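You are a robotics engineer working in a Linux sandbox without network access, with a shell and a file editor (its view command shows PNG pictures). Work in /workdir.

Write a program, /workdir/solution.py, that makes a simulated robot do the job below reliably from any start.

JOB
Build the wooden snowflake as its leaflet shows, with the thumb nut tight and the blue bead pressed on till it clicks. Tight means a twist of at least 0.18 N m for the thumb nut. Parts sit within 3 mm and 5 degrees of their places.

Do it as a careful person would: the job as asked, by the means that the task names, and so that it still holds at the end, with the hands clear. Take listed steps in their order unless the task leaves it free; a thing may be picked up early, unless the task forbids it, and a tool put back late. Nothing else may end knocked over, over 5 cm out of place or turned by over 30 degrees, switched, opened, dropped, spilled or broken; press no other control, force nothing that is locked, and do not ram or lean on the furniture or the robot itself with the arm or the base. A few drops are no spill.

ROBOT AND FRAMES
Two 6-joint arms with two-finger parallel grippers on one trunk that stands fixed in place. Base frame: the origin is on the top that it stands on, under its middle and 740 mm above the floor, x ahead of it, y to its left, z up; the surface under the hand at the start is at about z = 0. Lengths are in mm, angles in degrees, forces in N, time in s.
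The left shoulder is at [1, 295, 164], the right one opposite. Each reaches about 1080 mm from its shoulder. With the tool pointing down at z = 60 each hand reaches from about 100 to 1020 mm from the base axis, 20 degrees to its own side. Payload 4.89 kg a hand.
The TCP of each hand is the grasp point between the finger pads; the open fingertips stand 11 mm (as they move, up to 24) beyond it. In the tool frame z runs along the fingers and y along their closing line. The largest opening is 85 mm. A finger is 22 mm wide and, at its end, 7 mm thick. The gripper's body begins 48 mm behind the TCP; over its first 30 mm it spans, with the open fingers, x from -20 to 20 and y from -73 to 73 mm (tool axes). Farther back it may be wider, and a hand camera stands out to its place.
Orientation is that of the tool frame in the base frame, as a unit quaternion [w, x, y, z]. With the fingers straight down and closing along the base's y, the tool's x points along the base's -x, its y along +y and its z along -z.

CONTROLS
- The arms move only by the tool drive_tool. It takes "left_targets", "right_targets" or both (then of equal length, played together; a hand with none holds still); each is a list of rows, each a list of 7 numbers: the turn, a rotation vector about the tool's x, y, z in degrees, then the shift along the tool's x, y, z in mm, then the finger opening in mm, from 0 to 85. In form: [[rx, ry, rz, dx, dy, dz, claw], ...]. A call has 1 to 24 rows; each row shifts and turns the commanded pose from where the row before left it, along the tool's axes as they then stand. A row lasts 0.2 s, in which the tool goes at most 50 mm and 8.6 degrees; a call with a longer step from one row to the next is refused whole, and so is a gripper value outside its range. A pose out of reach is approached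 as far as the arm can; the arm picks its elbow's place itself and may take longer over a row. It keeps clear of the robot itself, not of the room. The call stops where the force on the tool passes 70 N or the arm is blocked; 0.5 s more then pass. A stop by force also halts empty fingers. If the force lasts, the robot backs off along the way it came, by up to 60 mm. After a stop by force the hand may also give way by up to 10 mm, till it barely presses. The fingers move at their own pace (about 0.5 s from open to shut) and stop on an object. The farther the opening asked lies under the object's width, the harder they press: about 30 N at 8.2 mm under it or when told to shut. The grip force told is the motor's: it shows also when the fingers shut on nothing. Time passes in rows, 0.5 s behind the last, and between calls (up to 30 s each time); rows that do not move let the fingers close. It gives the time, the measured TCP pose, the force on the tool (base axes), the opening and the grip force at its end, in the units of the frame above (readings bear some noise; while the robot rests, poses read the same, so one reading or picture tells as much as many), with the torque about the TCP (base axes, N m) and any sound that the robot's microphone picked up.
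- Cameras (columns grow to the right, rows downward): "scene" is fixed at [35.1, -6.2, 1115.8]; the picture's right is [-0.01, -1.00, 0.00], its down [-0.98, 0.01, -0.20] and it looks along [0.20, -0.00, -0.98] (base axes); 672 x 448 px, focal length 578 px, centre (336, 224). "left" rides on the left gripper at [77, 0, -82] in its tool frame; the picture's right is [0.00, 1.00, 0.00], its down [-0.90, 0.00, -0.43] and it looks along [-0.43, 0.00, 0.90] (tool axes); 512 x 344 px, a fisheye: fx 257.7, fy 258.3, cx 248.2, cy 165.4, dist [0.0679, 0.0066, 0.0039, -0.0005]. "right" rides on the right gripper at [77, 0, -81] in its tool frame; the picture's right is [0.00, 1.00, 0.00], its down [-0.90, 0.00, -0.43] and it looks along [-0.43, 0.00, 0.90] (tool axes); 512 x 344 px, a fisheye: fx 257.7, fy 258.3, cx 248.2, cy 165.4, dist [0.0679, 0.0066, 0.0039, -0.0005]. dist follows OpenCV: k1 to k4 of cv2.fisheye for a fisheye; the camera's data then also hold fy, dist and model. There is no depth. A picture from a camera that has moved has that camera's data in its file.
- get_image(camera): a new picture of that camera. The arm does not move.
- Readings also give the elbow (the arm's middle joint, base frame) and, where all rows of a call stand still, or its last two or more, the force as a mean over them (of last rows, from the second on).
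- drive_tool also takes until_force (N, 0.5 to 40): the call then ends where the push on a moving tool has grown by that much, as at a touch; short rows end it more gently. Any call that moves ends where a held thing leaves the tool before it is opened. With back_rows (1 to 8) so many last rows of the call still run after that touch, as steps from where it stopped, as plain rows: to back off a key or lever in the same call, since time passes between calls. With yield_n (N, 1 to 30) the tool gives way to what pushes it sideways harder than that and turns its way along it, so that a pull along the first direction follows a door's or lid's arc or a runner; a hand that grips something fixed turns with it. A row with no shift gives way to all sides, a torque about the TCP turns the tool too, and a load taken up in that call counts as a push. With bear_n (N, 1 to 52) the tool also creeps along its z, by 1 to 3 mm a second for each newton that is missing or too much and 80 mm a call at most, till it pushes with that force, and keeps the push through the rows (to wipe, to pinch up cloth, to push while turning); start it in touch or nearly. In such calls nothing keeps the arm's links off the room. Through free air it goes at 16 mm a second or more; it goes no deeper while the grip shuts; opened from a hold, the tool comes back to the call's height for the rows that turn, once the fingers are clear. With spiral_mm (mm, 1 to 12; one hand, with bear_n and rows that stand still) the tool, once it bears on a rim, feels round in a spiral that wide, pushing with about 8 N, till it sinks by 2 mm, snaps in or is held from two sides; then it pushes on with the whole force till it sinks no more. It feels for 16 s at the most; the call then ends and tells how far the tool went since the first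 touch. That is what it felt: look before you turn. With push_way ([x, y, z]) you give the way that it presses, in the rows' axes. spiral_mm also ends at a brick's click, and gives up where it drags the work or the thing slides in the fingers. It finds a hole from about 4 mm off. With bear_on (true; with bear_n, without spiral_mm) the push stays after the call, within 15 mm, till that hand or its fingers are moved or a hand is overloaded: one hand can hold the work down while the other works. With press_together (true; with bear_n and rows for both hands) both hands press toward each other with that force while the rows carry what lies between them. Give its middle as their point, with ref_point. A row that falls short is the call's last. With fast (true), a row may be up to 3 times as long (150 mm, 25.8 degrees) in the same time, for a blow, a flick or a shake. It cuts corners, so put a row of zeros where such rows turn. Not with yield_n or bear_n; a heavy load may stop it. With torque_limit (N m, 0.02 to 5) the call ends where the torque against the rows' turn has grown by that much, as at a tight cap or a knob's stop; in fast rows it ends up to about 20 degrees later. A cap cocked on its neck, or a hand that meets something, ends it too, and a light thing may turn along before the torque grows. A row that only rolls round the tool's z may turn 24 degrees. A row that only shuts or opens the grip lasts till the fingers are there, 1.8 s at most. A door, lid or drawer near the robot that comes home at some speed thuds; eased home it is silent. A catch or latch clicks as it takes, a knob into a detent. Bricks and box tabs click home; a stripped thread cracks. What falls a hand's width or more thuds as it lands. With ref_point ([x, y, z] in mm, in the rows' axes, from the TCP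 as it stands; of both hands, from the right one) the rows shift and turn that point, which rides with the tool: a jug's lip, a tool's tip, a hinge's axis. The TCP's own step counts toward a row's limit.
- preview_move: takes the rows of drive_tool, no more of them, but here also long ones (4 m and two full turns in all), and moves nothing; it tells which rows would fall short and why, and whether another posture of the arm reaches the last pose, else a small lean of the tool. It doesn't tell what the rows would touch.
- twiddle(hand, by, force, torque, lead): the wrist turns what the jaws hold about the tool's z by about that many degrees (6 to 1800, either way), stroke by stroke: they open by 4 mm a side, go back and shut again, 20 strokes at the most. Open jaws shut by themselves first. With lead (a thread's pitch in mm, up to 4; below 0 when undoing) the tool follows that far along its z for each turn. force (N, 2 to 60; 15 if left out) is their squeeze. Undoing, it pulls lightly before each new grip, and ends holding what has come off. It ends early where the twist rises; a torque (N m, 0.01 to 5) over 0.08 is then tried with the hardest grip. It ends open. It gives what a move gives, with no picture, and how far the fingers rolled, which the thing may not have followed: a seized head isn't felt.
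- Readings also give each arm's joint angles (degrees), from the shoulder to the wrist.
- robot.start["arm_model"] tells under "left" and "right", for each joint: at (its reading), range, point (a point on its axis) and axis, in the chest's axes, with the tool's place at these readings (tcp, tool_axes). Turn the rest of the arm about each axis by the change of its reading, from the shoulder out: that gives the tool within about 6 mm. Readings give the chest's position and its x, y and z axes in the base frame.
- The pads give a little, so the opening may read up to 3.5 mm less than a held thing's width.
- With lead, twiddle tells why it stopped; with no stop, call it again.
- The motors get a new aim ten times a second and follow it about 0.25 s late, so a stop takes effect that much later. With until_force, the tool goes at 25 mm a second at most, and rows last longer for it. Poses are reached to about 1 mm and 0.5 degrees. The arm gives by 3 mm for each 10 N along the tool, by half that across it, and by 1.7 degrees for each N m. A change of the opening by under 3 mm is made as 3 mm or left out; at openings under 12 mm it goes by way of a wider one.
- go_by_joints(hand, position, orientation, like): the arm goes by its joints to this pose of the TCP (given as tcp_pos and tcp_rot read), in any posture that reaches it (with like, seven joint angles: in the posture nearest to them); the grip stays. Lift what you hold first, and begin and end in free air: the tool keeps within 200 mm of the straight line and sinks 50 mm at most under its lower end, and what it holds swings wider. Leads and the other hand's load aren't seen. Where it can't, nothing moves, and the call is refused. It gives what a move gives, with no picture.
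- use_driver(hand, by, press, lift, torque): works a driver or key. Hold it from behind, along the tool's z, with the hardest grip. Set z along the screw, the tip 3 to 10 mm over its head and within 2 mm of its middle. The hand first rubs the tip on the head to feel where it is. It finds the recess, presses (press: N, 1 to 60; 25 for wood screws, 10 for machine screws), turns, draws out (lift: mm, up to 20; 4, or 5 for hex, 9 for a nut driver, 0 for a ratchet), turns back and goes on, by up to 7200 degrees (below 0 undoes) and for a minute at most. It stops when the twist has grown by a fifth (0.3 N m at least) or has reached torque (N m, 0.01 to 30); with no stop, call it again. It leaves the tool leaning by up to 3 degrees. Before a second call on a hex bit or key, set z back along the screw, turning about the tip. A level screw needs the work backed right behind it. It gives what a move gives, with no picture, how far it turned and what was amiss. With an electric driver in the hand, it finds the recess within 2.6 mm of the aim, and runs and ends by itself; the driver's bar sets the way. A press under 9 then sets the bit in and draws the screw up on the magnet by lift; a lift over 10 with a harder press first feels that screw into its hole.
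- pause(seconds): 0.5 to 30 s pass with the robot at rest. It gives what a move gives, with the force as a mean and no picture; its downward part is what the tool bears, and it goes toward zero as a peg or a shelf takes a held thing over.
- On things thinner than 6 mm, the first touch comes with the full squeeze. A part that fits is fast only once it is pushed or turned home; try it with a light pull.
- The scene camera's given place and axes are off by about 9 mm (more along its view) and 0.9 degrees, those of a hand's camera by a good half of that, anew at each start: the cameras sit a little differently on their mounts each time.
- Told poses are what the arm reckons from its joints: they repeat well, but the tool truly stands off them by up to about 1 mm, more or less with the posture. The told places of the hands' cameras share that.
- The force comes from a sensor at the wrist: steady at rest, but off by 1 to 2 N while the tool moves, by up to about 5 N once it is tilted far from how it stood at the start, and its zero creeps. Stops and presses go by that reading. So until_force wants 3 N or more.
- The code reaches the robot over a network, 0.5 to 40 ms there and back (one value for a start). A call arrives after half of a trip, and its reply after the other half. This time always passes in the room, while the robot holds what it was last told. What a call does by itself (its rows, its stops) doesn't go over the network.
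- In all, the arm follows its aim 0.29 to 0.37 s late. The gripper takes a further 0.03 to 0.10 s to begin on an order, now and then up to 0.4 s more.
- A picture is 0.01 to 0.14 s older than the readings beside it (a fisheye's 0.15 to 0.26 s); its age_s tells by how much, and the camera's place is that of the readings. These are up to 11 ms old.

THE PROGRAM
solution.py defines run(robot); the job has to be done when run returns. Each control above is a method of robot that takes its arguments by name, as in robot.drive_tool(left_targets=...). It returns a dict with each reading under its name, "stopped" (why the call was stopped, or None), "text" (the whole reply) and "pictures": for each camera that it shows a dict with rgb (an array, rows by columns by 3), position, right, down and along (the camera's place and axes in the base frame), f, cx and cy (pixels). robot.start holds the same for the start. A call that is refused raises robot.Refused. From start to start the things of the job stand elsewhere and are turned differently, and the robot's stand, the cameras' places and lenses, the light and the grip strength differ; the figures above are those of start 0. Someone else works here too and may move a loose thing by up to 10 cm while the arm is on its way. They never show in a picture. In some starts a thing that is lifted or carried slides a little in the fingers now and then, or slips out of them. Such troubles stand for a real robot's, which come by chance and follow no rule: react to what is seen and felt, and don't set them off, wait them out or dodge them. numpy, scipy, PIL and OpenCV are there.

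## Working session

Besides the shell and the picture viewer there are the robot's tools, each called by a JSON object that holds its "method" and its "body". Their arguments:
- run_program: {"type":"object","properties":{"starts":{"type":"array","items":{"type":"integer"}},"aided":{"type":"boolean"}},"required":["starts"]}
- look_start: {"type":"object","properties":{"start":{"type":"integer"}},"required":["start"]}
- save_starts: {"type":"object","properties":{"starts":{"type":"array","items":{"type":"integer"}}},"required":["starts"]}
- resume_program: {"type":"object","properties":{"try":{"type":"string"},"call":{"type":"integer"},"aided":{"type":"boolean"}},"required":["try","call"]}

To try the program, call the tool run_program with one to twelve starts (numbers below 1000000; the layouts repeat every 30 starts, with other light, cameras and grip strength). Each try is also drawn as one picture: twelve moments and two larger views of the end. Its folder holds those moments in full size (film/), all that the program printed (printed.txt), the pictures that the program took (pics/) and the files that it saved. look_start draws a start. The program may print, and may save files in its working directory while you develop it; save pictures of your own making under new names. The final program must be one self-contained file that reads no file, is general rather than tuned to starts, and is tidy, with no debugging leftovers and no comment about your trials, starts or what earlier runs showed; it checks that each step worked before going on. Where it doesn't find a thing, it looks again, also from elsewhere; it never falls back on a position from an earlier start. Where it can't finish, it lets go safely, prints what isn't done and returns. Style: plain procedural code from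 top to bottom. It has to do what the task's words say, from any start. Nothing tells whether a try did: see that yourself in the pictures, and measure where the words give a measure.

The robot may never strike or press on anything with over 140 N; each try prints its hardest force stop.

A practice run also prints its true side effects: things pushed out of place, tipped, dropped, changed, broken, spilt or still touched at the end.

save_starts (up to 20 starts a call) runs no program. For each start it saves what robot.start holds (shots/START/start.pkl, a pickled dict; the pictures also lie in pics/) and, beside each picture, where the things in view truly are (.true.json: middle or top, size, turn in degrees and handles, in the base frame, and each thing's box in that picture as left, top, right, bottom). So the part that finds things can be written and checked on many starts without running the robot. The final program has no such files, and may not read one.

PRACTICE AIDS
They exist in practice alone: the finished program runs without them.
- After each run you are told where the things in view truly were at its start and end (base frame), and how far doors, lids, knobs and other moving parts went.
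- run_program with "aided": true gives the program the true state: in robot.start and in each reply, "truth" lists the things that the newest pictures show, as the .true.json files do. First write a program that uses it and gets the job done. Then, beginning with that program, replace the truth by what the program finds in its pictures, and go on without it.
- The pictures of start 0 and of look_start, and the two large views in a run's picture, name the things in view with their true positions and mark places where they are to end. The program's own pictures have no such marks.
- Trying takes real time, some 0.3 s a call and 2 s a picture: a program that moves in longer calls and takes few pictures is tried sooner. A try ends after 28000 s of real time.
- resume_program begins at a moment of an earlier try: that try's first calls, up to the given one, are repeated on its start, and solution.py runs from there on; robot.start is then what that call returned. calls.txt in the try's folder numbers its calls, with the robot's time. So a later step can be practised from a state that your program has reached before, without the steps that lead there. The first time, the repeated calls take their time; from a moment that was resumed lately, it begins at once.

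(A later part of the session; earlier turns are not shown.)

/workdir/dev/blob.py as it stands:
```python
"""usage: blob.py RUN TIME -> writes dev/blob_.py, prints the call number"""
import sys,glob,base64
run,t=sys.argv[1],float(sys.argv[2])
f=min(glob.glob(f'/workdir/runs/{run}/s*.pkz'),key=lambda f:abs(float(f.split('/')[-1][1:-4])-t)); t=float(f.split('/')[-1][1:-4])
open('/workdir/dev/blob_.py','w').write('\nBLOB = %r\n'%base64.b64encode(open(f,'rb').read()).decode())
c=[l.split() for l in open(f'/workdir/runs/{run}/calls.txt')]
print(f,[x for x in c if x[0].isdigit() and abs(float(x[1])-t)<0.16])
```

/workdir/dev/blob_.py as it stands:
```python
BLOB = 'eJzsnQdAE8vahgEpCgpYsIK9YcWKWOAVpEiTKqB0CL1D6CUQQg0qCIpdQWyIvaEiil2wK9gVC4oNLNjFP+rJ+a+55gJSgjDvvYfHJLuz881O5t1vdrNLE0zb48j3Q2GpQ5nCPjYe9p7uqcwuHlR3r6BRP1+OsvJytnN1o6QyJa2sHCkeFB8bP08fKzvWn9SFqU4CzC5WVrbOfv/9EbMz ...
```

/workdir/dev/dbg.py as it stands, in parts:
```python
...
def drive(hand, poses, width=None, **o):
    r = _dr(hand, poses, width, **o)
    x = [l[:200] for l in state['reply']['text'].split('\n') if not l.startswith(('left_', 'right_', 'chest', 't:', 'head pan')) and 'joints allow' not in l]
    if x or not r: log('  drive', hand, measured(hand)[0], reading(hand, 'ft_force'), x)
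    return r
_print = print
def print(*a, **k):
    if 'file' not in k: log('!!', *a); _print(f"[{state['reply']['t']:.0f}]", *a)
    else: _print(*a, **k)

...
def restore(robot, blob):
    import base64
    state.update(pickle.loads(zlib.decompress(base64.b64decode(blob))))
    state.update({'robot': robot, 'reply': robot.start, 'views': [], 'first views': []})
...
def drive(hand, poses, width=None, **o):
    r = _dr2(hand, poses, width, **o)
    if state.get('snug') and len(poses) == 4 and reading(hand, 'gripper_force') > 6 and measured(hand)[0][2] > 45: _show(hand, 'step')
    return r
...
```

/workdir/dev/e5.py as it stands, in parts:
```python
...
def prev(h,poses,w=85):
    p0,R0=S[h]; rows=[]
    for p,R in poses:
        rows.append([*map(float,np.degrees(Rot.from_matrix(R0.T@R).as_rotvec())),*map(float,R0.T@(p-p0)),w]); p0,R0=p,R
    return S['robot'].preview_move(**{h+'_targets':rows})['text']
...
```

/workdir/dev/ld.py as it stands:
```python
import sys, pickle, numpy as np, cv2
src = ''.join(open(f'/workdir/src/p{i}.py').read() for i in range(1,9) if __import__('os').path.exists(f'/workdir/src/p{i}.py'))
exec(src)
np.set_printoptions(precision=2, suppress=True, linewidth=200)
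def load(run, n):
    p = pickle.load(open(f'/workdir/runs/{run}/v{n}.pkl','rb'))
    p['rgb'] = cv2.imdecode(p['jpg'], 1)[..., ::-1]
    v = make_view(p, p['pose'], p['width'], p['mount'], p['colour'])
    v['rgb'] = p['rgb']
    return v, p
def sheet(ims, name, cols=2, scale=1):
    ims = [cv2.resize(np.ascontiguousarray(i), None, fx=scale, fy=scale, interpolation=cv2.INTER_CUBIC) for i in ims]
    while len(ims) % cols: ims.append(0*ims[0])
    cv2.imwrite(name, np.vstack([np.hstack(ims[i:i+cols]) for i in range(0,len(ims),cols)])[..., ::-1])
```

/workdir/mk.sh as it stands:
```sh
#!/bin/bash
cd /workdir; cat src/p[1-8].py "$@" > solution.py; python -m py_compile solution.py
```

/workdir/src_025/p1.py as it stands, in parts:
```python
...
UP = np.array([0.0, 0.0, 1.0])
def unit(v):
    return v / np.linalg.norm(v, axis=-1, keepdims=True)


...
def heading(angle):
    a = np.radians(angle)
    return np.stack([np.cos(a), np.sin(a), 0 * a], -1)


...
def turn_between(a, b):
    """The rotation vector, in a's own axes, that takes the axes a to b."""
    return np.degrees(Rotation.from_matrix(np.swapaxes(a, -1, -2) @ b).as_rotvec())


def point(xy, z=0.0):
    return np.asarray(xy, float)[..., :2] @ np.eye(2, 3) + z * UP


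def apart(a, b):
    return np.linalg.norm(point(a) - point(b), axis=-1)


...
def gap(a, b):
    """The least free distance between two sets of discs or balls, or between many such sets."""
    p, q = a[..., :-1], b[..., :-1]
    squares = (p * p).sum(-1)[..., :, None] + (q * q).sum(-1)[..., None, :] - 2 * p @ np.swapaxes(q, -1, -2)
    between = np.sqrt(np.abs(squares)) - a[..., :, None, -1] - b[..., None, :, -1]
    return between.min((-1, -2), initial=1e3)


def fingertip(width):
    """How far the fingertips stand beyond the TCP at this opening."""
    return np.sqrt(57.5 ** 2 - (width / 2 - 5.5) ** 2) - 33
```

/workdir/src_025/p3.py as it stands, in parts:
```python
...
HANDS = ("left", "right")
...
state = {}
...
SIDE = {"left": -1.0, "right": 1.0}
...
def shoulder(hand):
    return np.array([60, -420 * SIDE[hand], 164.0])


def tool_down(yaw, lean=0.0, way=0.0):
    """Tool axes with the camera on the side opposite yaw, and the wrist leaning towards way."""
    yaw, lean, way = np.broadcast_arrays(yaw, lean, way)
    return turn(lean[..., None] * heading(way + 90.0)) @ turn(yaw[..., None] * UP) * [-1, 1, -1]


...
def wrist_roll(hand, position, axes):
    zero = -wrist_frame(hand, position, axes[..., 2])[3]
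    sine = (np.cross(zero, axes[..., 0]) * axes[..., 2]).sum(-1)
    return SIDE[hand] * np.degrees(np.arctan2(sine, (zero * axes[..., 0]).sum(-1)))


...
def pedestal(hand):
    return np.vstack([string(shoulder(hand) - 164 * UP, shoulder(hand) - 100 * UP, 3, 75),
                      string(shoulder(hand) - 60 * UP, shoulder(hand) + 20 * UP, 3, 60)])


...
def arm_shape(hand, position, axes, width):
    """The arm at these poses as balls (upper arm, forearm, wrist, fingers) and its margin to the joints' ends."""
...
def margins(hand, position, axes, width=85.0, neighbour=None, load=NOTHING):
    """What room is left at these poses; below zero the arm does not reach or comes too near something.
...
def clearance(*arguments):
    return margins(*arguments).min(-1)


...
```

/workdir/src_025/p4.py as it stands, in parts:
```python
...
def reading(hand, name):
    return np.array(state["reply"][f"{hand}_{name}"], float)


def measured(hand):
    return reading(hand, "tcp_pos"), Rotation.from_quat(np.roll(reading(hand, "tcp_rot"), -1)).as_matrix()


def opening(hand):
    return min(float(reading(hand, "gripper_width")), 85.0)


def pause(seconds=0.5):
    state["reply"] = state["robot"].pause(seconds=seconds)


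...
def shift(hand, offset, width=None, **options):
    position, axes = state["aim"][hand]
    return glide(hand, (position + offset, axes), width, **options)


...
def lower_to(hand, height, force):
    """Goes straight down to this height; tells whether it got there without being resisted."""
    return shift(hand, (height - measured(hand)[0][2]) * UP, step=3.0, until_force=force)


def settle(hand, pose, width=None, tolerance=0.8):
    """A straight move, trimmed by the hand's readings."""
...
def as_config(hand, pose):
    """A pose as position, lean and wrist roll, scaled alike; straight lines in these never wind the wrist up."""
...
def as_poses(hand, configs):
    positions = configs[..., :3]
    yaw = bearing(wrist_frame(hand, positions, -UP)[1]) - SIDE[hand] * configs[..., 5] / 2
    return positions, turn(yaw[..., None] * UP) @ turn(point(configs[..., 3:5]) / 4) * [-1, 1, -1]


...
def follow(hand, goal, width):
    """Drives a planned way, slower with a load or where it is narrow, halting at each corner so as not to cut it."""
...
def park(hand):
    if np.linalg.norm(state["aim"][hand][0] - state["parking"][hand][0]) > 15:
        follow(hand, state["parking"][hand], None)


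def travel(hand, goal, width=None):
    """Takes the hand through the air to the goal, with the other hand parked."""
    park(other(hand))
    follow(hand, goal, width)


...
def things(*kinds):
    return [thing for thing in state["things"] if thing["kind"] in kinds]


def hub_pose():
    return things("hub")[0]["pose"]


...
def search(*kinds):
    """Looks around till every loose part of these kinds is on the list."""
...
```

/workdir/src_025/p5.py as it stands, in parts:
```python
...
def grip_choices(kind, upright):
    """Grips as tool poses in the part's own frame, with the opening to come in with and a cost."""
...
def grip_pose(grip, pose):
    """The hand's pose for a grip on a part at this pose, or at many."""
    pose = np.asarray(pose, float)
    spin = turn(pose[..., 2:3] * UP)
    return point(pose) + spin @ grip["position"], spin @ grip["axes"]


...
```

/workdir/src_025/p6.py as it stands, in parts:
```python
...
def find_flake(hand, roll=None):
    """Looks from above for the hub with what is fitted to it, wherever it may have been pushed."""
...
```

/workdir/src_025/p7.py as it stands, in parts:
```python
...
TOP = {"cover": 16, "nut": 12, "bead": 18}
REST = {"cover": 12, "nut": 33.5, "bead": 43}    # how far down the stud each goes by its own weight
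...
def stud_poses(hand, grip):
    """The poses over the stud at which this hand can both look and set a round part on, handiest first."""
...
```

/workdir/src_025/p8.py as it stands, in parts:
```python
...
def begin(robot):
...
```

```bash
cd /workdir && python dev/blob.py 025_start13 1066.1 && cat > dev/r_bead.py <<'E'

def run(robot):
    restore(robot, BLOB)
    grip = grip_choices("bead", True)[0]
    hand = "right"
    find_flake(hand)
    axes = grip_pose(grip, stud_poses(hand, grip)[0])[1]
    top = REST["bead"] + TOP["bead"] + fingertip(0)
    travel(hand, (point(hub_pose(), top + 25), axes), 0)
    settle(hand, (point(hub_pose(), top + 6), axes))
    lower_to(hand, top - 6, 5)
    def show(tag):
        t = state['reply'].get('truth') or []
        _print(tag, measured(hand)[0], turn_between(axes, measured(hand)[1]), reading(hand, 'ft_force'), reading(hand, 'moment'), opening(hand), state['clicked'], state['reply']['stopped'])
    show('touch')
    _print(axes[:, :2].T)
    for force in (20, 35, 52, 52, 52):
        drive(hand, [state["aim"][hand]] * 8, bear_n=force); show(force)
        if state['clicked']: break
    pause(); show('pause')
    r = robot.get_image(camera=hand)
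    _print([(x.get('name'), x.get('middle') or x.get('top')) for x in r.get('truth', []) if 'arm' not in str(x.get('name'))])
E
./mk.sh dev/dbg.py dev/blob_.py dev/r_bead.py
```

```text
/workdir/runs/025_start13/s01066.1.pkz [['697', '1066.1', 's', 'drive_tool']]
```

{"method": "resume_program", "body": {"try": "025_start13", "call": 697, "aided": true}}

```text
start 13: the program ran to its end; ended at 1086 s after 13 calls; force stops 0; side effects: flake bead is still touched; picture: runs/026_start13/film.png
truly, at the start (base frame, mm): snowflake hub middle [463.0, -185.0, 25.0], turned -6.0 degrees; long snowflake arm middle [89.0, -148.0, 6.0], turned -71.0 degrees; short snowflake arm middle [336.0, -300.0, 6.0], turned 2.0 degrees; long snowflake arm middle [418.0, -70.0, 6.0], turned -175.0 degrees; short snowflake arm middle [192.0, -302.0, 6.0], turned -180.0 degrees; long snowflake arm middle [246.0, 158.0, 6.0], turned 8.0 degrees; short snowflake arm middle [613.0, -506.0, 6.0], turned 156.0 degrees; long snowflake arm middle [187.0, 238.0, 6.0], turned -9.0 degrees; short snowflake arm middle [399.0, -612.0, 6.0], turned -166.0 degrees; long snowflake arm middle [395.0, 196.0, 6.0], turned -77.0 degrees; short snowflake arm middle [425.0, -398.0, 6.0], turned 164.0 degrees; long snowflake arm middle [359.0, 40.0, 6.0], turned -124.0 degrees; short snowflake arm middle [283.0, -648.0, 6.0], turned 13.0 degrees; long snowflake arm middle [503.0, 123.0, 6.0], turned -152.0 degrees; short snowflake arm middle [193.0, -528.0, 6.0], turned 110.0 degrees; long snowflake arm middle [503.0, 258.0, 6.0], turned -89.0 degrees
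truly, at the end (base frame, mm): snowflake hub middle [376.0, -126.0, 25.0], turned -10.0 degrees; long snowflake arm middle [468.0, -141.0, 6.0], turned -9.0 degrees; short snowflake arm middle [456.0, -107.0, 6.0], turned 14.0 degrees; long snowflake arm middle [282.0, -112.0, 6.0], turned 172.0 degrees; short snowflake arm middle [356.0, -45.0, 6.0], turned 105.0 degrees; long snowflake arm middle [452.0, -70.0, 6.0], turned 37.0 degrees; short snowflake arm middle [445.0, -169.0, 6.0], turned -31.0 degrees; long snowflake arm middle [390.0, -32.0, 6.0], turned 82.0 degrees; short snowflake arm middle [394.0, -205.0, 6.0], turned -76.0 degrees; long snowflake arm middle [429.0, -202.0, 6.0], turned -55.0 degrees; short snowflake arm middle [305.0, -83.0, 6.0], turned 150.0 degrees; long snowflake arm middle [299.0, -181.0, 6.0], turned -144.0 degrees; short snowflake arm middle [296.0, -145.0, 6.0], turned -165.0 degrees; long snowflake arm middle [319.0, -48.0, 6.0], turned 127.0 degrees; short snowflake arm middle [418.0, -55.0, 6.0], turned 60.0 degrees; long snowflake arm middle [360.0, -218.0, 6.0], turned -99.0 degrees
touch [ 373.2 -126.4   84.6] [ 0.34 -0.34 -0.23] [ 0.2 -0.2  0.5] [0.05 0.01 0.  ] 0.0 False stopped in row 4 (right hand): the force on the tool changed by as much as was asked; the commanded pose now lies on the row's line, as far along as the tool got
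[[-1.  0.  0.]
 [ 0.  1.  0.]]
20 [ 374.3 -126.2   83.8] [ 0.11 -0.46 -0.23] [-1.7 -0.1 19.8] [0.13 0.07 0.01] 0.0 False None
35 [ 374.8 -125.7   82.7] [ 0.11 -0.69 -0.23] [-3.2 -2.1 35.7] [0.04 0.06 0.01] 0.0 False None
52 [ 375.2 -125.5   82.6] [ 0.11 -0.92 -0.23] [-6.3 -3.9 51.4] [0.04 0.1  0.01] 0.0 False None
52 [ 375.4 -125.4   82.7] [ 0.   -1.03 -0.23] [-5.2 -3.3 53.8] [0.03 0.09 0.01] 0.0 False None
52 [ 375.6 -125.3   82.7] [ 0.   -1.03 -0.23] [-4.4 -2.9 50.9] [0.05 0.07 0.01] 0.0 False None
pause [ 375.7 -125.2   82.7] [ 0.   -1.03 -0.23] [-4.1 -2.8 50.8] [0.06 0.07 0.01] 0.0 False None
[('snowflake hub', None)]
```

```bash
cd /workdir && cat > dev/r_bead.py <<'E'

def run(robot):
    restore(robot, BLOB)
    grip = grip_choices("bead", True)[0]
    hand = "right"
    find_flake(hand)
    def truth():
        r = robot.get_image(camera=hand)
        _print([{k: v for k, v in x.items() if k != 'box'} for x in r.get('truth', []) if 'arm' not in str(x.get('name'))])
    truth()
    axes = grip_pose(grip, stud_poses(hand, grip)[0])[1]
    top = REST["bead"] + TOP["bead"] + fingertip(0)
    travel(hand, (point(hub_pose(), top + 25), axes), 0)
    settle(hand, (point(hub_pose(), top + 6), axes))
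    lower_to(hand, top - 6, 5)
    def show(tag):
        _print(tag, measured(hand)[0], turn_between(axes, measured(hand)[1]), reading(hand, 'ft_force'), reading(hand, 'moment'), opening(hand), state['clicked'], state['reply']['stopped'])
    show('touch')
    for k in range(5):
        shift(hand, -2.5 * UP); show('down')
    for k in range(4):
        if state['clicked']: break
        shift(hand, point(reading(hand, 'ft_force')) * 0.3); show('null')
    for d in ([1.5, 0], [-3, 0], [1.5, 1.5], [0, -3], [0, 1.5]):
        if state['clicked']: break
        shift(hand, point(d)); show(d)
    shift(hand, 40 * UP)
    find_flake(hand); truth()
E
./mk.sh dev/dbg.py dev/blob_.py dev/r_bead.py
```

```text
(no output)
```

{"method": "resume_program", "body": {"try": "025_start13", "call": 697, "aided": true}}

```text
start 13: the program ran to its end; ended at 1082 s after 17 calls; force stops 0; side effects: none; picture: runs/027_start13/film.png
truly, at the start (base frame, mm): snowflake hub middle [463.0, -185.0, 25.0], turned -6.0 degrees; long snowflake arm middle [89.0, -148.0, 6.0], turned -71.0 degrees; short snowflake arm middle [336.0, -300.0, 6.0], turned 2.0 degrees; long snowflake arm middle [418.0, -70.0, 6.0], turned -175.0 degrees; short snowflake arm middle [192.0, -302.0, 6.0], turned -180.0 degrees; long snowflake arm middle [246.0, 158.0, 6.0], turned 8.0 degrees; short snowflake arm middle [613.0, -506.0, 6.0], turned 156.0 degrees; long snowflake arm middle [187.0, 238.0, 6.0], turned -9.0 degrees; short snowflake arm middle [399.0, -612.0, 6.0], turned -166.0 degrees; long snowflake arm middle [395.0, 196.0, 6.0], turned -77.0 degrees; short snowflake arm middle [425.0, -398.0, 6.0], turned 164.0 degrees; long snowflake arm middle [359.0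, 40.0, 6.0], turned -124.0 degrees; short snowflake arm middle [283.0, -648.0, 6.0], turned 13.0 degrees; long snowflake arm middle [503.0, 123.0, 6.0], turned -152.0 degrees; short snowflake arm middle [193.0, -528.0, 6.0], turned 110.0 degrees; long snowflake arm middle [503.0, 258.0, 6.0], turned -89.0 degrees
truly, at the end (base frame, mm): snowflake hub middle [375.0, -126.0, 25.0], turned -10.0 degrees; long snowflake arm middle [468.0, -141.0, 6.0], turned -8.0 degrees; short snowflake arm middle [456.0, -107.0, 6.0], turned 15.0 degrees; long snowflake arm middle [282.0, -112.0, 6.0], turned 172.0 degrees; short snowflake arm middle [355.0, -45.0, 6.0], turned 105.0 degrees; long snowflake arm middle [452.0, -70.0, 6.0], turned 37.0 degrees; short snowflake arm middle [444.0, -168.0, 6.0], turned -30.0 degrees; long snowflake arm middle [390.0, -33.0, 6.0], turned 82.0 degrees; short snowflake arm middle [394.0, -205.0, 6.0], turned -75.0 degrees; long snowflake arm middle [430.0, -202.0, 6.0], turned -53.0 degrees; short snowflake arm middle [304.0, -83.0, 6.0], turned 150.0 degrees; long snowflake arm middle [298.0, -181.0, 6.0], turned -143.0 degrees; short snowflake arm middle [296.0, -145.0, 6.0], turned -165.0 degrees; long snowflake arm middle [319.0, -48.0, 6.0], turned 126.0 degrees; short snowflake arm middle [418.0, -56.0, 6.0], turned 60.0 degrees; long snowflake arm middle [360.0, -218.0, 6.0], turned -98.0 degrees
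[{'name': 'snowflake hub', 'centre': [375.0, -126.0, 25.0], 'size': [124.0, 124.0, 50.0], 'yaw': -10.0, 'tilt': 0, 'foot_top_z': [0.0, 50.0]}]
touch [ 374.7 -126.    84.7] [-0.11  0.    0.11] [ 0.2 -0.3  0. ] [ 0.07 -0.01  0.  ] 0.0 False stopped in row 4 (right hand): the force on the tool changed by as much as was asked; the commanded pose now lies on the row's line, as far along as the tool got
down [ 374.4 -126.2   84.4] [-0.11 -0.11  0.11] [ 0.9 -0.2  4. ] [0.07 0.05 0.01] 0.0 False None
down [ 374.5 -125.8   84.3] [-0.23 -0.11  0.11] [-0.3 -0.7 11.8] [0.05 0.06 0.01] 0.0 False None
down [ 374.7 -125.6   84.1] [-0.23 -0.23  0.11] [-1.4 -1.  17.2] [0.03 0.08 0.01] 0.0 False None
down [ 374.6 -125.5   83.1] [-0.23 -0.11  0.11] [-3.1 -1.6 20.3] [0.02 0.15 0.  ] 0.0 True None
down [ 374.7 -125.4   83. ] [-0.11 -0.23  0.11] [-4.1 -2.8 28.2] [0.   0.19 0.  ] 0.0 True None
[{'name': 'snowflake hub', 'centre': [375.0, -126.0, 25.0], 'size': [124.0, 124.0, 50.0], 'yaw': -10.0, 'tilt': 0, 'foot_top_z': [0.0, 50.0]}]
```

```bash
cd /workdir && cat runs/026_start13/log.txt runs/027_start13/log.txt | cut -c1-200; grep " hub [0-9]" runs/025_start13/log.txt | tail -22
```

```text
[1069]   fit 1 flake d [-0.23  0.03] 0.02 z -0.0 [-0.  0.] vis 0.96 fit 0.79 736
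[1069]   fit 1 hub d [-0.25  0.09] -0.68 z 0.0 [ 0. -0.] vis 1.0 fit 1.0 80
[1069] hub 1 [ 373.24 -126.65   36.02]
[1069] obs 1 right [ 295. -101.  273.] seen  list h
[1073]   drive right [ 373.2 -126.4   84.6] [ 0.2 -0.2  0.5] ["stopped in row 4 (right hand): the force on the tool changed by as much as was asked; the commanded pose now lies on the row's line, as f
[1073]   step right 25.0 0.0 [ 373.2 -126.4   84.6] [ 0.2 -0.2  0.5] 0.0 [ 0.4 -0.7 -0.2]
[1069]   fit 1 flake d [-0.2  -0.01] 0.01 z -0.0 [-0.  0.] vis 0.96 fit 0.81 736
[1069]   fit 1 hub d [-0.2   0.04] -0.93 z 0.0 [-0. -0.] vis 1.0 fit 1.0 80
[1069] hub 1 [ 373.34 -126.67   36.01]
[1069] obs 1 right [ 295. -101.  273.] seen  list h
[1073]   drive right [ 374.7 -126.    84.7] [ 0.2 -0.3  0. ] ["stopped in row 4 (right hand): the force on the tool changed by as much as was asked; the commanded pose now lies on the row's line, as f
[1073]   step right 25.0 0.0 [ 374.7 -126.    84.7] [ 0.2 -0.3  0. ] 0.0 [ 0.4 -0.8 -0.2]
[1076]   drive right [ 374.6 -125.5   83.1] [-3.1 -1.6 20.3] ['heard: snap']
[1081]   fit 2 flake d [0.15 0.04] -0.01 z -0.0 [-0.  0.] vis 0.96 fit 0.81 736
[1081]   fit 2 hub d [0. 0.] -0.8 z 0.0 [ 0. -0.] vis 1.0 fit 1.0 80
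[1081] hub 2 [ 373.44 -126.55   35.99]
[1081] obs 2 right [ 296. -102.  274.] seen  list h
[699] hub 75 [ 374.75 -124.85   39.04]
[738] hub 79 [ 374.55 -124.82   39.42]
[748] hub 81 [ 374.29 -124.91   39.21]
[754] hub 82 [ 374.53 -125.07   39.2 ]
[788] hub 85 [ 374.72 -125.03   39.38]
[811] hub 87 [ 374.59 -124.75   39.3 ]
[823] hub 88 [ 374.19 -124.24   39.22]
[829] hub 89 [ 374.32 -124.36   39.23]
[835] hub 90 [ 374.33 -124.37   39.23]
[849] hub 91 [ 375.48 -123.61   39.39]
[934] hub 92 [ 374.26 -124.8    38.79]
[940] hub 93 [ 374.39 -124.84   38.79]
[946] hub 94 [ 374.38 -124.83   38.79]
[960] hub 95 [ 375.6  -123.94   38.96]
[1060] hub 97 [ 373.69 -126.46   35.98]
[1069] hub 98 [ 373.39 -126.32   36.01]
[1084] hub 99 [ 373.59 -126.27   35.97]
[1108] hub 100 [ 375.92 -125.02   36.07]
[1120] hub 101 [ 376.01 -125.4    36.06]
[1123] hub 102 [ 376.51 -125.13   36.04]
[1164] hub 103 [ 377.28 -125.29   36.08]
[1167] hub 104 [ 377.06 -125.43   36.1 ]
```

```bash
cd /workdir && cat > dev/r_bead.py <<'E'

def run(robot):
    restore(robot, BLOB)
    grip = grip_choices("bead", True)[0]
    hand = "right"
    find_flake(hand)
    axes = grip_pose(grip, stud_poses(hand, grip)[0])[1]
    top = REST["bead"] + TOP["bead"] + fingertip(0)
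    travel(hand, (point(hub_pose(), top + 25), axes), 0)
    settle(hand, (point(hub_pose(), top + 6), axes))
    lower_to(hand, top - 6, 5)
    def show(tag):
        _print(tag, measured(hand)[0], turn_between(axes, measured(hand)[1]), reading(hand, 'ft_force'), reading(hand, 'moment'), opening(hand), state['clicked'], state['reply']['stopped'])
    show('touch')
    for k in range(6):
        shift(hand, -2.5 * UP); show('down')
    for k in range(3):
        if state['clicked']: break
        shift(hand, point(reading(hand, 'ft_force')) * 0.3); show('null')
    for d in ([1.5, 0], [-3, 0], [1.5, 1.5], [0, -3], [0, 1.5]):
        if state['clicked']: break
        shift(hand, point(d)); show(d)
    shift(hand, 40 * UP)
E
./mk.sh dev/dbg.py dev/blob_.py dev/r_bead.py
```

```text
(no output)
```

{"method": "resume_program", "body": {"try": "025_start13", "call": 697}}

```text
start 13: the program ran to its end; ended at 1079 s after 13 calls; force stops 0; side effects: none; picture: runs/028_start13/film.png
truly, at the start (base frame, mm): snowflake hub middle [463.0, -185.0, 25.0], turned -6.0 degrees; long snowflake arm middle [89.0, -148.0, 6.0], turned -71.0 degrees; short snowflake arm middle [336.0, -300.0, 6.0], turned 2.0 degrees; long snowflake arm middle [418.0, -70.0, 6.0], turned -175.0 degrees; short snowflake arm middle [192.0, -302.0, 6.0], turned -180.0 degrees; long snowflake arm middle [246.0, 158.0, 6.0], turned 8.0 degrees; short snowflake arm middle [613.0, -506.0, 6.0], turned 156.0 degrees; long snowflake arm middle [187.0, 238.0, 6.0], turned -9.0 degrees; short snowflake arm middle [399.0, -612.0, 6.0], turned -166.0 degrees; long snowflake arm middle [395.0, 196.0, 6.0], turned -77.0 degrees; short snowflake arm middle [425.0, -398.0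, 6.0], turned 164.0 degrees; long snowflake arm middle [359.0, 40.0, 6.0], turned -124.0 degrees; short snowflake arm middle [283.0, -648.0, 6.0], turned 13.0 degrees; long snowflake arm middle [503.0, 123.0, 6.0], turned -152.0 degrees; short snowflake arm middle [193.0, -528.0, 6.0], turned 110.0 degrees; long snowflake arm middle [503.0, 258.0, 6.0], turned -89.0 degrees
truly, at the end (base frame, mm): snowflake hub middle [375.0, -126.0, 25.0], turned -10.0 degrees; long snowflake arm middle [468.0, -141.0, 6.0], turned -8.0 degrees; short snowflake arm middle [456.0, -107.0, 6.0], turned 15.0 degrees; long snowflake arm middle [282.0, -112.0, 6.0], turned 172.0 degrees; short snowflake arm middle [355.0, -45.0, 6.0], turned 105.0 degrees; long snowflake arm middle [452.0, -70.0, 6.0], turned 37.0 degrees; short snowflake arm middle [444.0, -169.0, 6.0], turned -30.0 degrees; long snowflake arm middle [390.0, -33.0, 6.0], turned 82.0 degrees; short snowflake arm middle [394.0, -205.0, 6.0], turned -75.0 degrees; long snowflake arm middle [430.0, -202.0, 6.0], turned -53.0 degrees; short snowflake arm middle [304.0, -83.0, 6.0], turned 150.0 degrees; long snowflake arm middle [298.0, -181.0, 6.0], turned -144.0 degrees; short snowflake arm middle [296.0, -145.0, 6.0], turned -165.0 degrees; long snowflake arm middle [319.0, -49.0, 6.0], turned 126.0 degrees; short snowflake arm middle [418.0, -56.0, 6.0], turned 60.0 degrees; long snowflake arm middle [360.0, -219.0, 6.0], turned -99.0 degrees
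touch [ 373.1 -126.3   84.6] [ 0.34 -0.23 -0.11] [ 0.3 -0.3  0.7] [0.07 0.01 0.01] 0.0 False stopped in row 4 (right hand): the force on the tool changed by as much as was asked; the commanded pose now lies on the row's line, as far along as the tool got
down [ 373.2 -126.2   84.4] [ 0.34 -0.34 -0.11] [-0.6 -0.6  4.4] [0.03 0.02 0.  ] 0.0 False None
down [ 373.1 -126.2   84.1] [ 0.23 -0.34 -0.11] [-0.5 -0.5 12.1] [0.06 0.02 0.01] 0.0 False None
down [ 373.1 -126.1   84. ] [ 0.11 -0.46 -0.11] [-2.  -0.7 17.4] [0.07 0.03 0.  ] 0.0 False None
down [ 373.3 -125.9   83.1] [ 0.   -0.34 -0.23] [-4.4  0.9 21.1] [0.14 0.13 0.  ] 0.0 True None
down [ 373.4 -125.8   83. ] [ 0.   -0.46 -0.23] [-5.2  0.  28.1] [0.12 0.15 0.  ] 0.0 True None
down [ 373.6 -125.8   82.9] [ 0.   -0.46 -0.23] [-6.5 -0.7 33.7] [0.1  0.14 0.01] 0.0 True None
```

```bash
cd /workdir && ls dev; grep -l preview dev/* ; ls runs | awk -F_ '{print $1}' | uniq | tr '\n' ' '; grep -l "preview" runs/*/calls.txt
```

```text
base.py
blob.py
blob_.py
c1.py
dbg.py
e1.py
e2.py
e3.py
e4.py
e5.py
e6.py
e7.py
e8.py
ed.py
fake.py
kin0.py
ld.py
lib0.py
mont.py
r1.py
r2.py
r_bead.py
r_prev.py
r_stray.py
r_survey.py
sh.py
sh2.py
slips.py
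t1.py
t10.py
t11.py
t12.py
t13.py
t14.py
t15.py
t16.py
t17.py
t18.py
t19.py
t2.py
t20.py
t21.py
t22.py
t23.py
t24.py
t25.py
t26.py
t27.py
t28.py
t29.py
t3.py
t4.py
t5.py
t6.py
t7.py
t8.py
t9.py
v1.py
v2.py
vis0.py
x1.py
x2.py
x3.py
x4.py
dev/e2.py
dev/e5.py
dev/r_prev.py
003 004 005 006 007 008 009 010 011 012 013 014 015 016 017 018 019 020 021 022 023 024 025 026 027 028 runs/005_start0/calls.txt
runs/008_start0/calls.txt
runs/022_start10/calls.txt
```

```bash
cd /workdir && cat dev/r_prev.py; ls runs/022_start10 | head; cat runs/022_start10/printed.txt | cut -c1-250 | head -20; cat dev/e5.py | head -60
```

```text
def run(robot):
    begin(robot)
    rng = np.random.default_rng(1); out = []
    state["room"] = {**state["room"], "back": 2000, "right": -2000, "leaflets": [], "clutter": 0 * state["room"]["clutter"] + 1000}
    for hand, ang in (("left", 30), ("left", -20), ("right", 30)):
        o = other(hand)
        pk = lambda h, a: (point(shoulder(h), 420) + 420 * heading(-SIDE[h] * a), tool_down(-SIDE[h] * a))
        state["parking"] = {o: pk(o, ang), hand: pk(hand, 30)}
        park(hand); park(o)
        for st in ((330, 0, 200), (300, SIDE[hand] * 60, 120)):
            follow(hand, (np.array(st, float), tool_down(rng.uniform(-60, 60))), 85)
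            a = as_config(hand, state["aim"][hand])
            for k in range(22):
                g = np.array([rng.uniform(80, 520), SIDE[hand] * rng.uniform(200, 550), rng.uniform(40, 260), rng.uniform(-60, 60), rng.uniform(-60, 60), a[5] + rng.uniform(-170, 170)])
                poses = list(zip(*as_poses(hand, np.linspace(a, g, 25)[1:])))
                rows, last = [], state["aim"][hand]
                for pose in poses:
                    rows.append([*turn_between(last[1], pose[1]), *((pose[0] - last[0]) @ last[1]), 85]); last = pose
                r = robot.preview_move(**{f"{hand}_targets": np.array(rows).tolist()})
                out.append((hand, poses, state["aim"][o], r["text"]))
    pickle.dump(out, open("prev.pkl", "wb"))
calls.txt
film
film.png
log.txt
pics
prev.pkl
printed.txt
solution.py
v1.pkl
v2.pkl
import re
def prev(h,poses,w=85):
    p0,R0=S[h]; rows=[]
    for p,R in poses:
        rows.append([*map(float,np.degrees(Rot.from_matrix(R0.T@R).as_rotvec())),*map(float,R0.T@(p-p0)),w]); p0,R0=p,R
    return S['robot'].preview_move(**{h+'_targets':rows})['text']
def run(robot):
    init(robot); rng=np.random.default_rng(0); out=[]
    for h in ('left','right'): print(arm_shape(h,*pose(h))[0],robot.start[h+'_joint angles'])
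    go('left',[350,500,350],down(0)); h='right'
    go(h,[450,-330,250],down(0))
    base=np.array([60,-420,0.]); t0=time.time()
    for i in range(260):
        th=rng.uniform(-40,100); lean=rng.choice([0,rng.uniform(5,45),rng.uniform(5,45)]); way=th+rng.uniform(-120,120); yaw=th-20+rng.uniform(-120,120); z=rng.choice([25,25,60,150])
        R=lean_R(yaw,lean,way); a=base+400*u(th)+z*UP; b=base+40*u(th)+z*UP; w=float(rng.choice([85,40]))
        out.append(('self',h,a,b,R,w,prev(h,[(base+400*u(th/2)+200*UP,down(th/2)),(a,R),(b,R)],w)))
    for i in range(100):
        yaw=rng.uniform(-60,170); y=rng.uniform(-200,120); z=rng.choice([25,60,150,250]); R=down(yaw)
        a=np.array([350,y,z]); b=np.array([-50,y,z]); w=float(rng.choice([85,40]))
        out.append(('mast',h,a,b,R,w,prev(h,[(np.array([400,-100,200.]),down(40)),(a,R),(b,R)],w)))
    for i in range(60):
        yaw=rng.uniform(-60,170); x=rng.uniform(100,400); z=rng.choice([25,60,150,250]); R=down(yaw)
        a=np.array([x+100,100,z]); b=np.array([x,500,z]); w=85.
        out.append(('other',h,a,b,R,w,prev(h,[(np.array([400,-100,200.]),down(40)),(a,R),(b,R)],w)))
    print(time.time()-t0)
    pickle.dump((out,pose('left')),open('prev.pkl','wb'))
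    go(h,[330,-200,330],down(90)); go('left',[330,60,330],down(0,-70)); snap('left','other0')
    S['r']=robot.go_by_joints(hand='right',position=[330.,-200.,330.],orientation=[float(v) for v in np.roll(Rot.from_matrix(down(90)).as_quat(),1)]); show('right','gbj')
    S['r']=robot.go_by_joints(hand='right',position=[330.4,-200.4,330.4],orientation=[float(v) for v in np.roll(Rot.from_matrix(down(90.2)).as_quat(),1)]); show('right','gbj')
    S['r']=robot.go_by_joints(hand='right',position=[330.8,-200.8,330.8],orientation=[float(v) for v in np.roll(Rot.from_matrix(down(90.4)).as_quat(),1)]); show('right','gbj')
    pause(); show('right')
```

```bash
cd /workdir && cat dev/t11.py | head -20; cat > dev/t30.py <<'E'
exec(open('/workdir/dev/ld.py').read())
import zlib,glob
def st(run,t):
    f=min(glob.glob(f'/workdir/runs/{run}/s*.pkz'),key=lambda f:abs(float(f.split('/')[-1][1:-4])-t)); state.update(pickle.loads(zlib.decompress(open(f,'rb').read())))
st('025_start8',657)
t=things('short')[0]; print(t, state['room']['back'], state['room']['right'], state['room']['leaflets'], state['parking'])
rows=[]
for h in HANDS:
  for g in grip_choices('short',False):
    p,a=grip_pose(g,t['pose'])
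    m=np.minimum(margins(h,p,a,g['open']),margins(h,p+40*UP,a,g['open']))
    up,fore,dist,fing,_=arm_shape(h,p,a,g['open'])
    rows.append((m.min(),h,g['along'],g['twist'],g['lean'],g['tilt'],g['open'],m, np.array([gap(dist,up)-38,gap(fing,up)-25,gap(dist,pedestal(h))-42,gap(fing,pedestal(h))-15])))
rows.sort(key=lambda r:-r[0])
for r in rows[:14]: print(*r[1:])
for r in [r for r in rows if r[1]=='left'][:4]: print(*r[1:])
E
python dev/t30.py
```

```text
exec(open('/workdir/dev/ld.py').read())
import glob,zlib
def st(run,t):
    f=[f for f in sorted(glob.glob(f'/workdir/runs/{run}/s0*.pkz')) if float(f[-11:-4])<=t][-1]
    return pickle.loads(zlib.decompress(open(f,'rb').read()))
def ortho(run,ns,mount,xs,ys):
    G=grid(xs,ys,0); best=np.full(G.shape[:2],-1e9); out=np.zeros((*G.shape[:2],3),np.uint8)
    for n in ns:
        v,p=load(run,n); hand=min(mount,key=lambda h: abs(p['colour'][0]-mount[h][1][0])); aim(v,mount[hand][0])
        px=project(v,G).astype(np.float32); d=np.linalg.norm(G-v['position'],axis=-1)
        sc=np.where(sample(v,'clear',px)>.99,sample(v,'mat',px)*1000*(d<800)-d,-1e9)
        im=cv2.remap(np.ascontiguousarray(v['rgb']),px[...,0],px[...,1],cv2.INTER_LINEAR)
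        out[sc>best]=im[sc>best]; best=np.maximum(best,sc)
    return out
if __name__=='__main__':
  ims=[]
  for run,t,N in (('019_start7',270,30),('019_start12',280,33)):
    s=st(run,t); xs,ys=np.arange(0,900,2.),np.arange(-800,700,2.)
    o=ortho(run,range(1,N),{h:(s['mount'][h],s['colour'][h]) for h in HANDS},xs,ys)
    for f,a,b in s['room']['leaflets']: cv2.rectangle(o,(int((a+800)/2),int(f/2)),(int((b+800)/2),int(s['room']['back']/2)),(255,0,0),1)
{'kind': 'short', 'pose': array([ 191.39, -446.7 ,  129.64]), 'distance': np.float64(353.33577509220964)} 742.5 -587.5 [(np.float64(507.5), np.float64(-1302.5), np.float64(-582.5)), (np.float64(550.5), np.float64(-197.5), np.float64(227.5)), (np.float64(546.5), np.float64(522.5), np.float64(1097.5))] {'left': (array([423.73, 630.  , 420.  ]), array([[-0.87, -0.5 , -0.  ],
       [-0.5 ,  0.87, -0.  ],
       [-0.  ,  0.  , -1.  ]])), 'right': (array([ 400., -420.,  420.]), array([[-1.,  0., -0.],
       [-0.,  1., -0.],
       [-0.,  0., -1.]]))}
right 0 270 50 0 82.7 [ 79.23  30.68   4.68 146.57  10.77] [37.13 63.65  4.68  6.64]
right 0 270 40 0 82.7 [ 72.2   10.59  -3.48 126.73  18.39] [18.02 52.79 -3.48  5.78]
right 30 205 50 14 33.5 [ -4.13  53.97   1.83 183.56  11.51] [ 1.83 71.32 23.14 10.59]
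right 30 205 50 14 27.5 [ -4.13  53.86   1.89 183.56  11.05] [ 1.89 71.39 23.13 10.59]
left 30 25 -30 -14 27.5 [ 84.24  88.69 259.02  -6.87  21.11] [259.02 418.57 628.77 721.  ]
left 30 25 -30 -14 33.5 [ 84.24  88.48 259.02  -7.1   21.74] [259.02 416.53 628.83 718.46]
left 0 270 50 0 82.7 [ 94.79 103.66 259.02  -9.18  10.77] [259.02 444.6  532.87 704.38]
left 0 270 40 0 82.7 [ 92.16 143.95 259.02 -10.05  18.39] [259.02 453.11 548.36 707.66]
right 30 25 -30 -14 33.5 [ 40.09 -12.76   6.68  72.74  21.74] [15.15 57.54  6.68  8.25]
right 30 25 -30 -14 27.5 [ 40.09 -12.76   6.57  73.21  21.11] [15.36 57.63  6.57  8.61]
left 0 90 -30 0 82.7 [ 86.07 183.04 259.02 -13.48  11.55] [259.02 455.66 566.42 711.1 ]
left 0 270 30 0 82.7 [ 86.07 183.04 259.02 -13.48  24.11] [259.02 455.66 566.42 711.1 ]
right 0 0 -30 0 29.6 [-14.16   8.85  -6.47 103.26  19.85] [ 8.24 45.24  5.16 24.31]
right 0 0 -30 0 23.6 [-14.16   8.85  -6.47 103.26  19.85] [ 8.24 46.08  5.16 25.76]
left 30 25 -30 -14 27.5 [ 84.24  88.69 259.02  -6.87  21.11] [259.02 418.57 628.77 721.  ]
left 30 25 -30 -14 33.5 [ 84.24  88.48 259.02  -7.1   21.74] [259.02 416.53 628.83 718.46]
left 0 270 50 0 82.7 [ 94.79 103.66 259.02  -9.18  10.77] [259.02 444.6  532.87 704.38]
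left 0 270 40 0 82.7 [ 92.16 143.95 259.02 -10.05  18.39] [259.02 453.11 548.36 707.66]
```

```bash
cd /workdir && cat > dev/t31.py <<'E'
exec(open('/workdir/dev/ld.py').read())
out,lp=pickle.load(open('runs/008_start0/prev.pkl','rb'))
for o in out[:6]: print(o[0],o[2],o[3],o[5],o[6][:400])
import collections
print(collections.Counter(re.sub(r'[-\d.]+','#',o[6])[:150] for o in out if o[0]=='self').most_common(8))
E
python dev/t31.py
```

```text
self [ 321.5  -117.32   25.  ] [  86.15 -389.73   25.  ] 40.0 right hand would fall short: row 3 (row 3: the arm would meet the robot's body; short by 212.0 mm and 0.0 degrees; no clear posture reaches the last pose from here)
self [246.99 -66.4   25.  ] [  78.7  -384.64   25.  ] 40.0 right hand would fall short: row 3 (row 3: the arm would meet the robot's body; short by 176.0 mm and 0.0 degrees; no clear posture reaches the last pose from here)
self [ 386.46 -651.13  150.  ] [  92.65 -443.11  150.  ] 85.0 right hand would fall short: row 3 (row 3: the arm would meet the robot's body; short by 146.0 mm and 0.0 degrees; no clear posture reaches the last pose from here)
self [ 383.46 -655.31  150.  ] [  92.35 -443.53  150.  ] 85.0 right hand would fall short: row 3 (row 3: the arm would meet the robot's body; short by 131.0 mm and 0.0 degrees; no clear posture reaches the last pose from here)
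self [ -6.77 -25.61  60.  ] [  53.32 -380.56   60.  ] 40.0 right hand would fall short: row 2, 3 (row 2: the arm would meet the robot's body; short by 110.0 mm and 10.0 degrees; no clear posture reaches the last pose from here)
self [253.87 -70.12  25.  ] [  79.39 -385.01   25.  ] 40.0 right hand would fall short: row 3 (row 3: the arm would meet the robot's body; short by 212.0 mm and 0.0 degrees; no clear posture reaches the last pose from here)
[("right hand would fall short: row # (row #: the arm would meet the robot's body; short by # mm and # degrees; no clear posture reaches the last pose fr", 230), ("right hand would fall short: row #, # (row #: the arm would meet the robot's body; short by # mm and # degrees; no clear posture reaches the last pose", 30)]
```

```bash
cd /workdir && cat > dev/t31.py <<'E'
exec(open('/workdir/dev/ld.py').read())
out,lp=pickle.load(open('runs/008_start0/prev.pkl','rb'))
rows=[]
for tag,h,a,b,R,w,text in out:
    if tag!='self' or 'row 2' in text: continue
    s=float(re.search(r'short by ([\d.]+)',text)[1]); p=b+s*unit(a-b)
    up,fore,dist,fing,m=arm_shape(h,p,R,w)
    ped=pedestal(h)
    d=[gap(dist[i:i+1],up) for i in range(len(dist))]; e=[gap(dist[i:i+1],ped) for i in range(len(dist))]
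    rows.append((s,min(d),np.argmin(d),gap(fing,up),min(e),np.argmin(e),gap(fing,ped),m,p[2],np.degrees(np.arccos(-R[2,2])),apart(p,shoulder(h))))
rows=np.array(rows)
np.set_printoptions(precision=0,threshold=100000)
print(sorted(set(rows[:,0]))[:60])
k=np.argmin(rows[:,[1,3,4,6]]-[38,25,42,15],1)
for i,n in enumerate(['dist-up','fing-up','dist-ped','fing-ped']):
    r=rows[k==i]; print(n,len(r)); 
    if len(r): print(np.percentile(r[:,[1,3,4,6][i]],[0,10,50,90,100]))
    if i>=2: print(r[np.argsort(r[:,[1,3,4,6][i]])][::3])
E
python dev/t31.py
```

```text
[np.float64(63.0), np.float64(72.0), np.float64(76.0), np.float64(77.0), np.float64(87.0), np.float64(89.0), np.float64(90.0), np.float64(93.0), np.float64(94.0), np.float64(96.0), np.float64(97.0), np.float64(98.0), np.float64(103.0), np.float64(104.0), np.float64(107.0), np.float64(108.0), np.float64(110.0), np.float64(111.0), np.float64(112.0), np.float64(113.0), np.float64(114.0), np.float64(115.0), np.float64(117.0), np.float64(118.0), np.float64(120.0), np.float64(121.0), np.float64(122.0), np.float64(124.0), np.float64(129.0), np.float64(131.0), np.float64(132.0), np.float64(134.0), np.float64(135.0), np.float64(136.0), np.float64(137.0), np.float64(139.0), np.float64(141.0), np.float64(142.0), np.float64(143.0), np.float64(145.0), np.float64(146.0), np.float64(149.0), np.float64(151.0), np.float64(152.0), np.float64(153.0), np.float64(155.0), np.float64(156.0), np.float64(157.0), np.float64(158.0), np.float64(159.0), np.float64(162.0), np.float64(163.0), np.float64(165.0), np.float64(169.0), np.float64(170.0), np.float64(172.0), np.float64(173.0), np.float64(174.0), np.float64(176.0), np.float64(177.0)]
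dist-up 105
[-4. 13. 28. 39. 42.]
fing-up 12
[14. 25. 30. 33. 34.]
dist-ped 112
[ 24.  36.  39.  42. 164.]
[[121.  38.  10.  67.  24.  12.  48.   9. 150.  38. 161.]
 [104.  39.  10.  42.  33.  12.  25.  46. 150.  31. 144.]
 [177.  46.  14.  78.  36.   0. 104.   6.  60.   0. 217.]
 [177.  48.   3.  82.  36.   0.  95.   6.  60.   0. 217.]
 [176.  38.   9.  54.  36.   0.  70.   6.  60.  11. 216.]
 [207.  43.  14.  74.  36.   0. 122.   4.  25.  29. 247.]
 [114.  40.  12.  46.  36.   0.  27.   5.  60.  26. 154.]
 [226.  42.   3. 167.  37.   0. 138.   2.  25.  14. 266.]
 [169.  37.  12.  46.  37.   0.  71.   5.  25.  19. 209.]
 [173.  46.   3. 103.  37.   0.  99.   5.  25.   7. 213.]
 [239.  45.   3.  80.  38.   0. 127.   4.  25.  29. 279.]
 [172.  47.   3. 119.  38.   0.  91.   5.  60.  25. 212.]
 [204.  46.   3. 140.  39.   0. 120.   4.  25.   6. 244.]
 [212.  46.   3. 133.  39.   0. 131.   4.  25.   0. 252.]
 [212.  46.   3. 133.  39.   0. 166.   4.  25.  nan 252.]
 [212.  46.   3. 135.  39.   0. 128.   4.  25.   0. 252.]
 [212.  46.   3. 136.  39.   0. 162.   4.  25.   0. 252.]
 [212.  46.   3. 141.  39.   0. 120.   4.  25.   0. 252.]
 [212.  46.   3. 108.  39.   0. 112.   4.  25.   0. 252.]
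 [212.  46.   3. 133.  39.   0. 136.   4.  25.   0. 252.]
 [212.  46.   3. 142.  39.   0. 156.   4.  25.   0. 252.]
 [212.  46.   3. 136.  39.   0. 127.   4.  25.   0. 252.]
 [212.  46.   3. 117.  39.   0. 104.   4.  25.   0. 252.]
 [212.  46.   3. 133.  39.   0. 131.   4.  25.   0. 252.]
 [212.  46.   3. 135.  39.   0. 128.   4.  25.   0. 252.]
 [212.  46.   3. 149.  39.   0. 160.   4.  25.   0. 252.]
 [225.  45.   3. 136.  39.   0. 115.   4.  25.   7. 265.]
 [159.  47.   3. 107.  39.   0.  97.   5.  25.  16. 199.]
 [211.  46.   3. 158.  39.   0. 138.   4.  25.  12. 251.]
 [210.  45.   3. 141.  40.   0. 126.   4.  25.  14. 250.]
 [235.  47.   3. 101.  40.   0. 139.   5.  25.  13. 275.]
 [227.  46.   3. 156.  40.   0. 144.   4.  25.   6. 267.]
 [129.  41.   9.  50.  40.  14.  32.  20.  25.  37. 169.]
 [176.  46.   3. 148.  41.   0. 108.   4.  25.  27. 216.]
 [145.  47.   3. 134.  44.   0.  77.   5.  25.  41. 185.]
 [270.  45.   3. 205.  46.   0. 169.   4.  25.  31. 310.]
 [280.  46.   3. 239.  49.   0. 200.   4.  25.  34. 320.]
 [245. 164.  10. 248. 164.  10. 197.  95.  25.  41. 285.]]
fing-ped 1
[23. 23. 23. 23. 23.]
[[ 87.  56.  14.  72.  53.  14.  23.  37.  25.  44. 127.]]/workdir/dev/t31.py:10: RuntimeWarning: invalid value encountered in arccos
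  rows.append((s,min(d),np.argmin(d),gap(fing,up),min(e),np.argmin(e),gap(fing,ped),m,p[2],np.degrees(np.arccos(-R[2,2])),apart(p,shoulder(h))))
```

```bash
cd /workdir && cat > dev/r_prev2.py <<'E'

def run(robot):
    begin(robot)
    rng = np.random.default_rng(1); out = []
    state["room"] = {**state["room"], "back": 2000, "right": -2000, "leaflets": [], "clutter": 0 * state["room"]["clutter"] + 1000}
    for hand in ("right", "left"):
        park("left"); park("right")
        follow(hand, (point(shoulder(hand), 250) + [380, 0, 0], tool_down(0)), 85)
        a = as_config(hand, state["aim"][hand]); n = 0
        while n < (600 if hand == "right" else 200):
            th = SIDE[hand] * rng.uniform(-45, 95)
            lean = rng.uniform(15, 52); way = th + rng.uniform(-70, 70); yaw = th + rng.uniform(-150, 150)
            R = tool_down(yaw, lean, way); w = rng.choice([25, 40, 83])
            z = rng.choice([20, 20, 50, 80, 120])
            p, q = (point(shoulder(hand), z) + r * heading(th) for r in (300, 40))
            if clearance(hand, p, R, w) < 10: continue
            g = as_config(hand, (p, R)); line = np.linspace(a, g, 7)
            if clearance(hand, *as_poses(hand, line)).min() < 0: continue
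            if np.abs(wrist_roll(hand, np.linspace(p, q, 10)[:7], np.array([R] * 7))).max() > 165: continue
            poses = list(zip(*as_poses(hand, line[1:]))) + [(q, R)]
            rows, last = [], state["aim"][hand]
            for pose in poses:
                rows.append([*turn_between(last[1], pose[1]), *((pose[0] - last[0]) @ last[1]), float(w)]); last = pose
            r = robot.preview_move(**{f"{hand}_targets": np.array(rows).tolist()})
            out.append((hand, p, q, R, w, r["text"])); n += 1
    pickle.dump(out, open("prev.pkl", "wb"))
E
./mk.sh dev/dbg.py dev/r_prev2.py
```

```text
(no output)
```

{"method": "run_program", "body": {"starts": [25]}}

```text
start 25: the program ran to its end; ended at 26 s after 805 calls; force stops 0; side effects: none; picture: runs/029_start25/film.png
truly, at the start (base frame, mm): snowflake hub middle [398.0, 28.0, 25.0], turned 95.0 degrees; long snowflake arm middle [380.0, 255.0, 6.0], turned 28.0 degrees; short snowflake arm middle [119.0, -143.0, 6.0], turned -159.0 degrees; long snowflake arm middle [249.0, 71.0, 6.0], turned 11.0 degrees; short snowflake arm middle [275.0, -435.0, 6.0], turned -165.0 degrees; long snowflake arm middle [329.0, 168.0, 6.0], turned -178.0 degrees; short snowflake arm middle [456.0, -115.0, 6.0], turned -115.0 degrees; long snowflake arm middle [208.0, 256.0, 6.0], turned -27.0 degrees; short snowflake arm middle [270.0, -275.0, 6.0], turned 5.0 degrees; long snowflake arm middle [198.0, 400.0, 6.0], turned 153.0 degrees; short snowflake arm middle [127.0, 33.0, 6.0], turned 133.0 degrees; long snowflake arm middle [544.0, 358.0, 6.0], turned 103.0 degrees; short snowflake arm middle [626.0, -300.0, 6.0], turned 60.0 degrees; long snowflake arm middle [371.0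, 370.0, 6.0], turned -4.0 degrees; short snowflake arm middle [657.0, -426.0, 6.0], turned 166.0 degrees; long snowflake arm middle [435.0, 439.0, 6.0], turned 0.0 degrees
truly, at the end (base frame, mm): snowflake hub middle [398.0, 28.0, 25.0], turned 95.0 degrees; long snowflake arm middle [380.0, 255.0, 6.0], turned 28.0 degrees; short snowflake arm middle [119.0, -143.0, 6.0], turned -159.0 degrees; long snowflake arm middle [249.0, 71.0, 6.0], turned 11.0 degrees; short snowflake arm middle [275.0, -435.0, 6.0], turned -165.0 degrees; long snowflake arm middle [329.0, 168.0, 6.0], turned -178.0 degrees; short snowflake arm middle [456.0, -115.0, 6.0], turned -115.0 degrees; long snowflake arm middle [208.0, 256.0, 6.0], turned -27.0 degrees; short snowflake arm middle [270.0, -275.0, 6.0], turned 5.0 degrees; long snowflake arm middle [198.0, 400.0, 6.0], turned 153.0 degrees; short snowflake arm middle [127.0, 33.0, 6.0], turned 133.0 degrees; long snowflake arm middle [544.0, 358.0, 6.0], turned 103.0 degrees; short snowflake arm middle [626.0, -300.0, 6.0], turned 60.0 degrees; long snowflake arm middle [371.0, 370.0, 6.0], turned -4.0 degrees; short snowflake arm middle [657.0, -426.0, 6.0], turned 166.0 degrees; long snowflake arm middle [435.0, 439.0, 6.0], turned 0.0 degrees
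```

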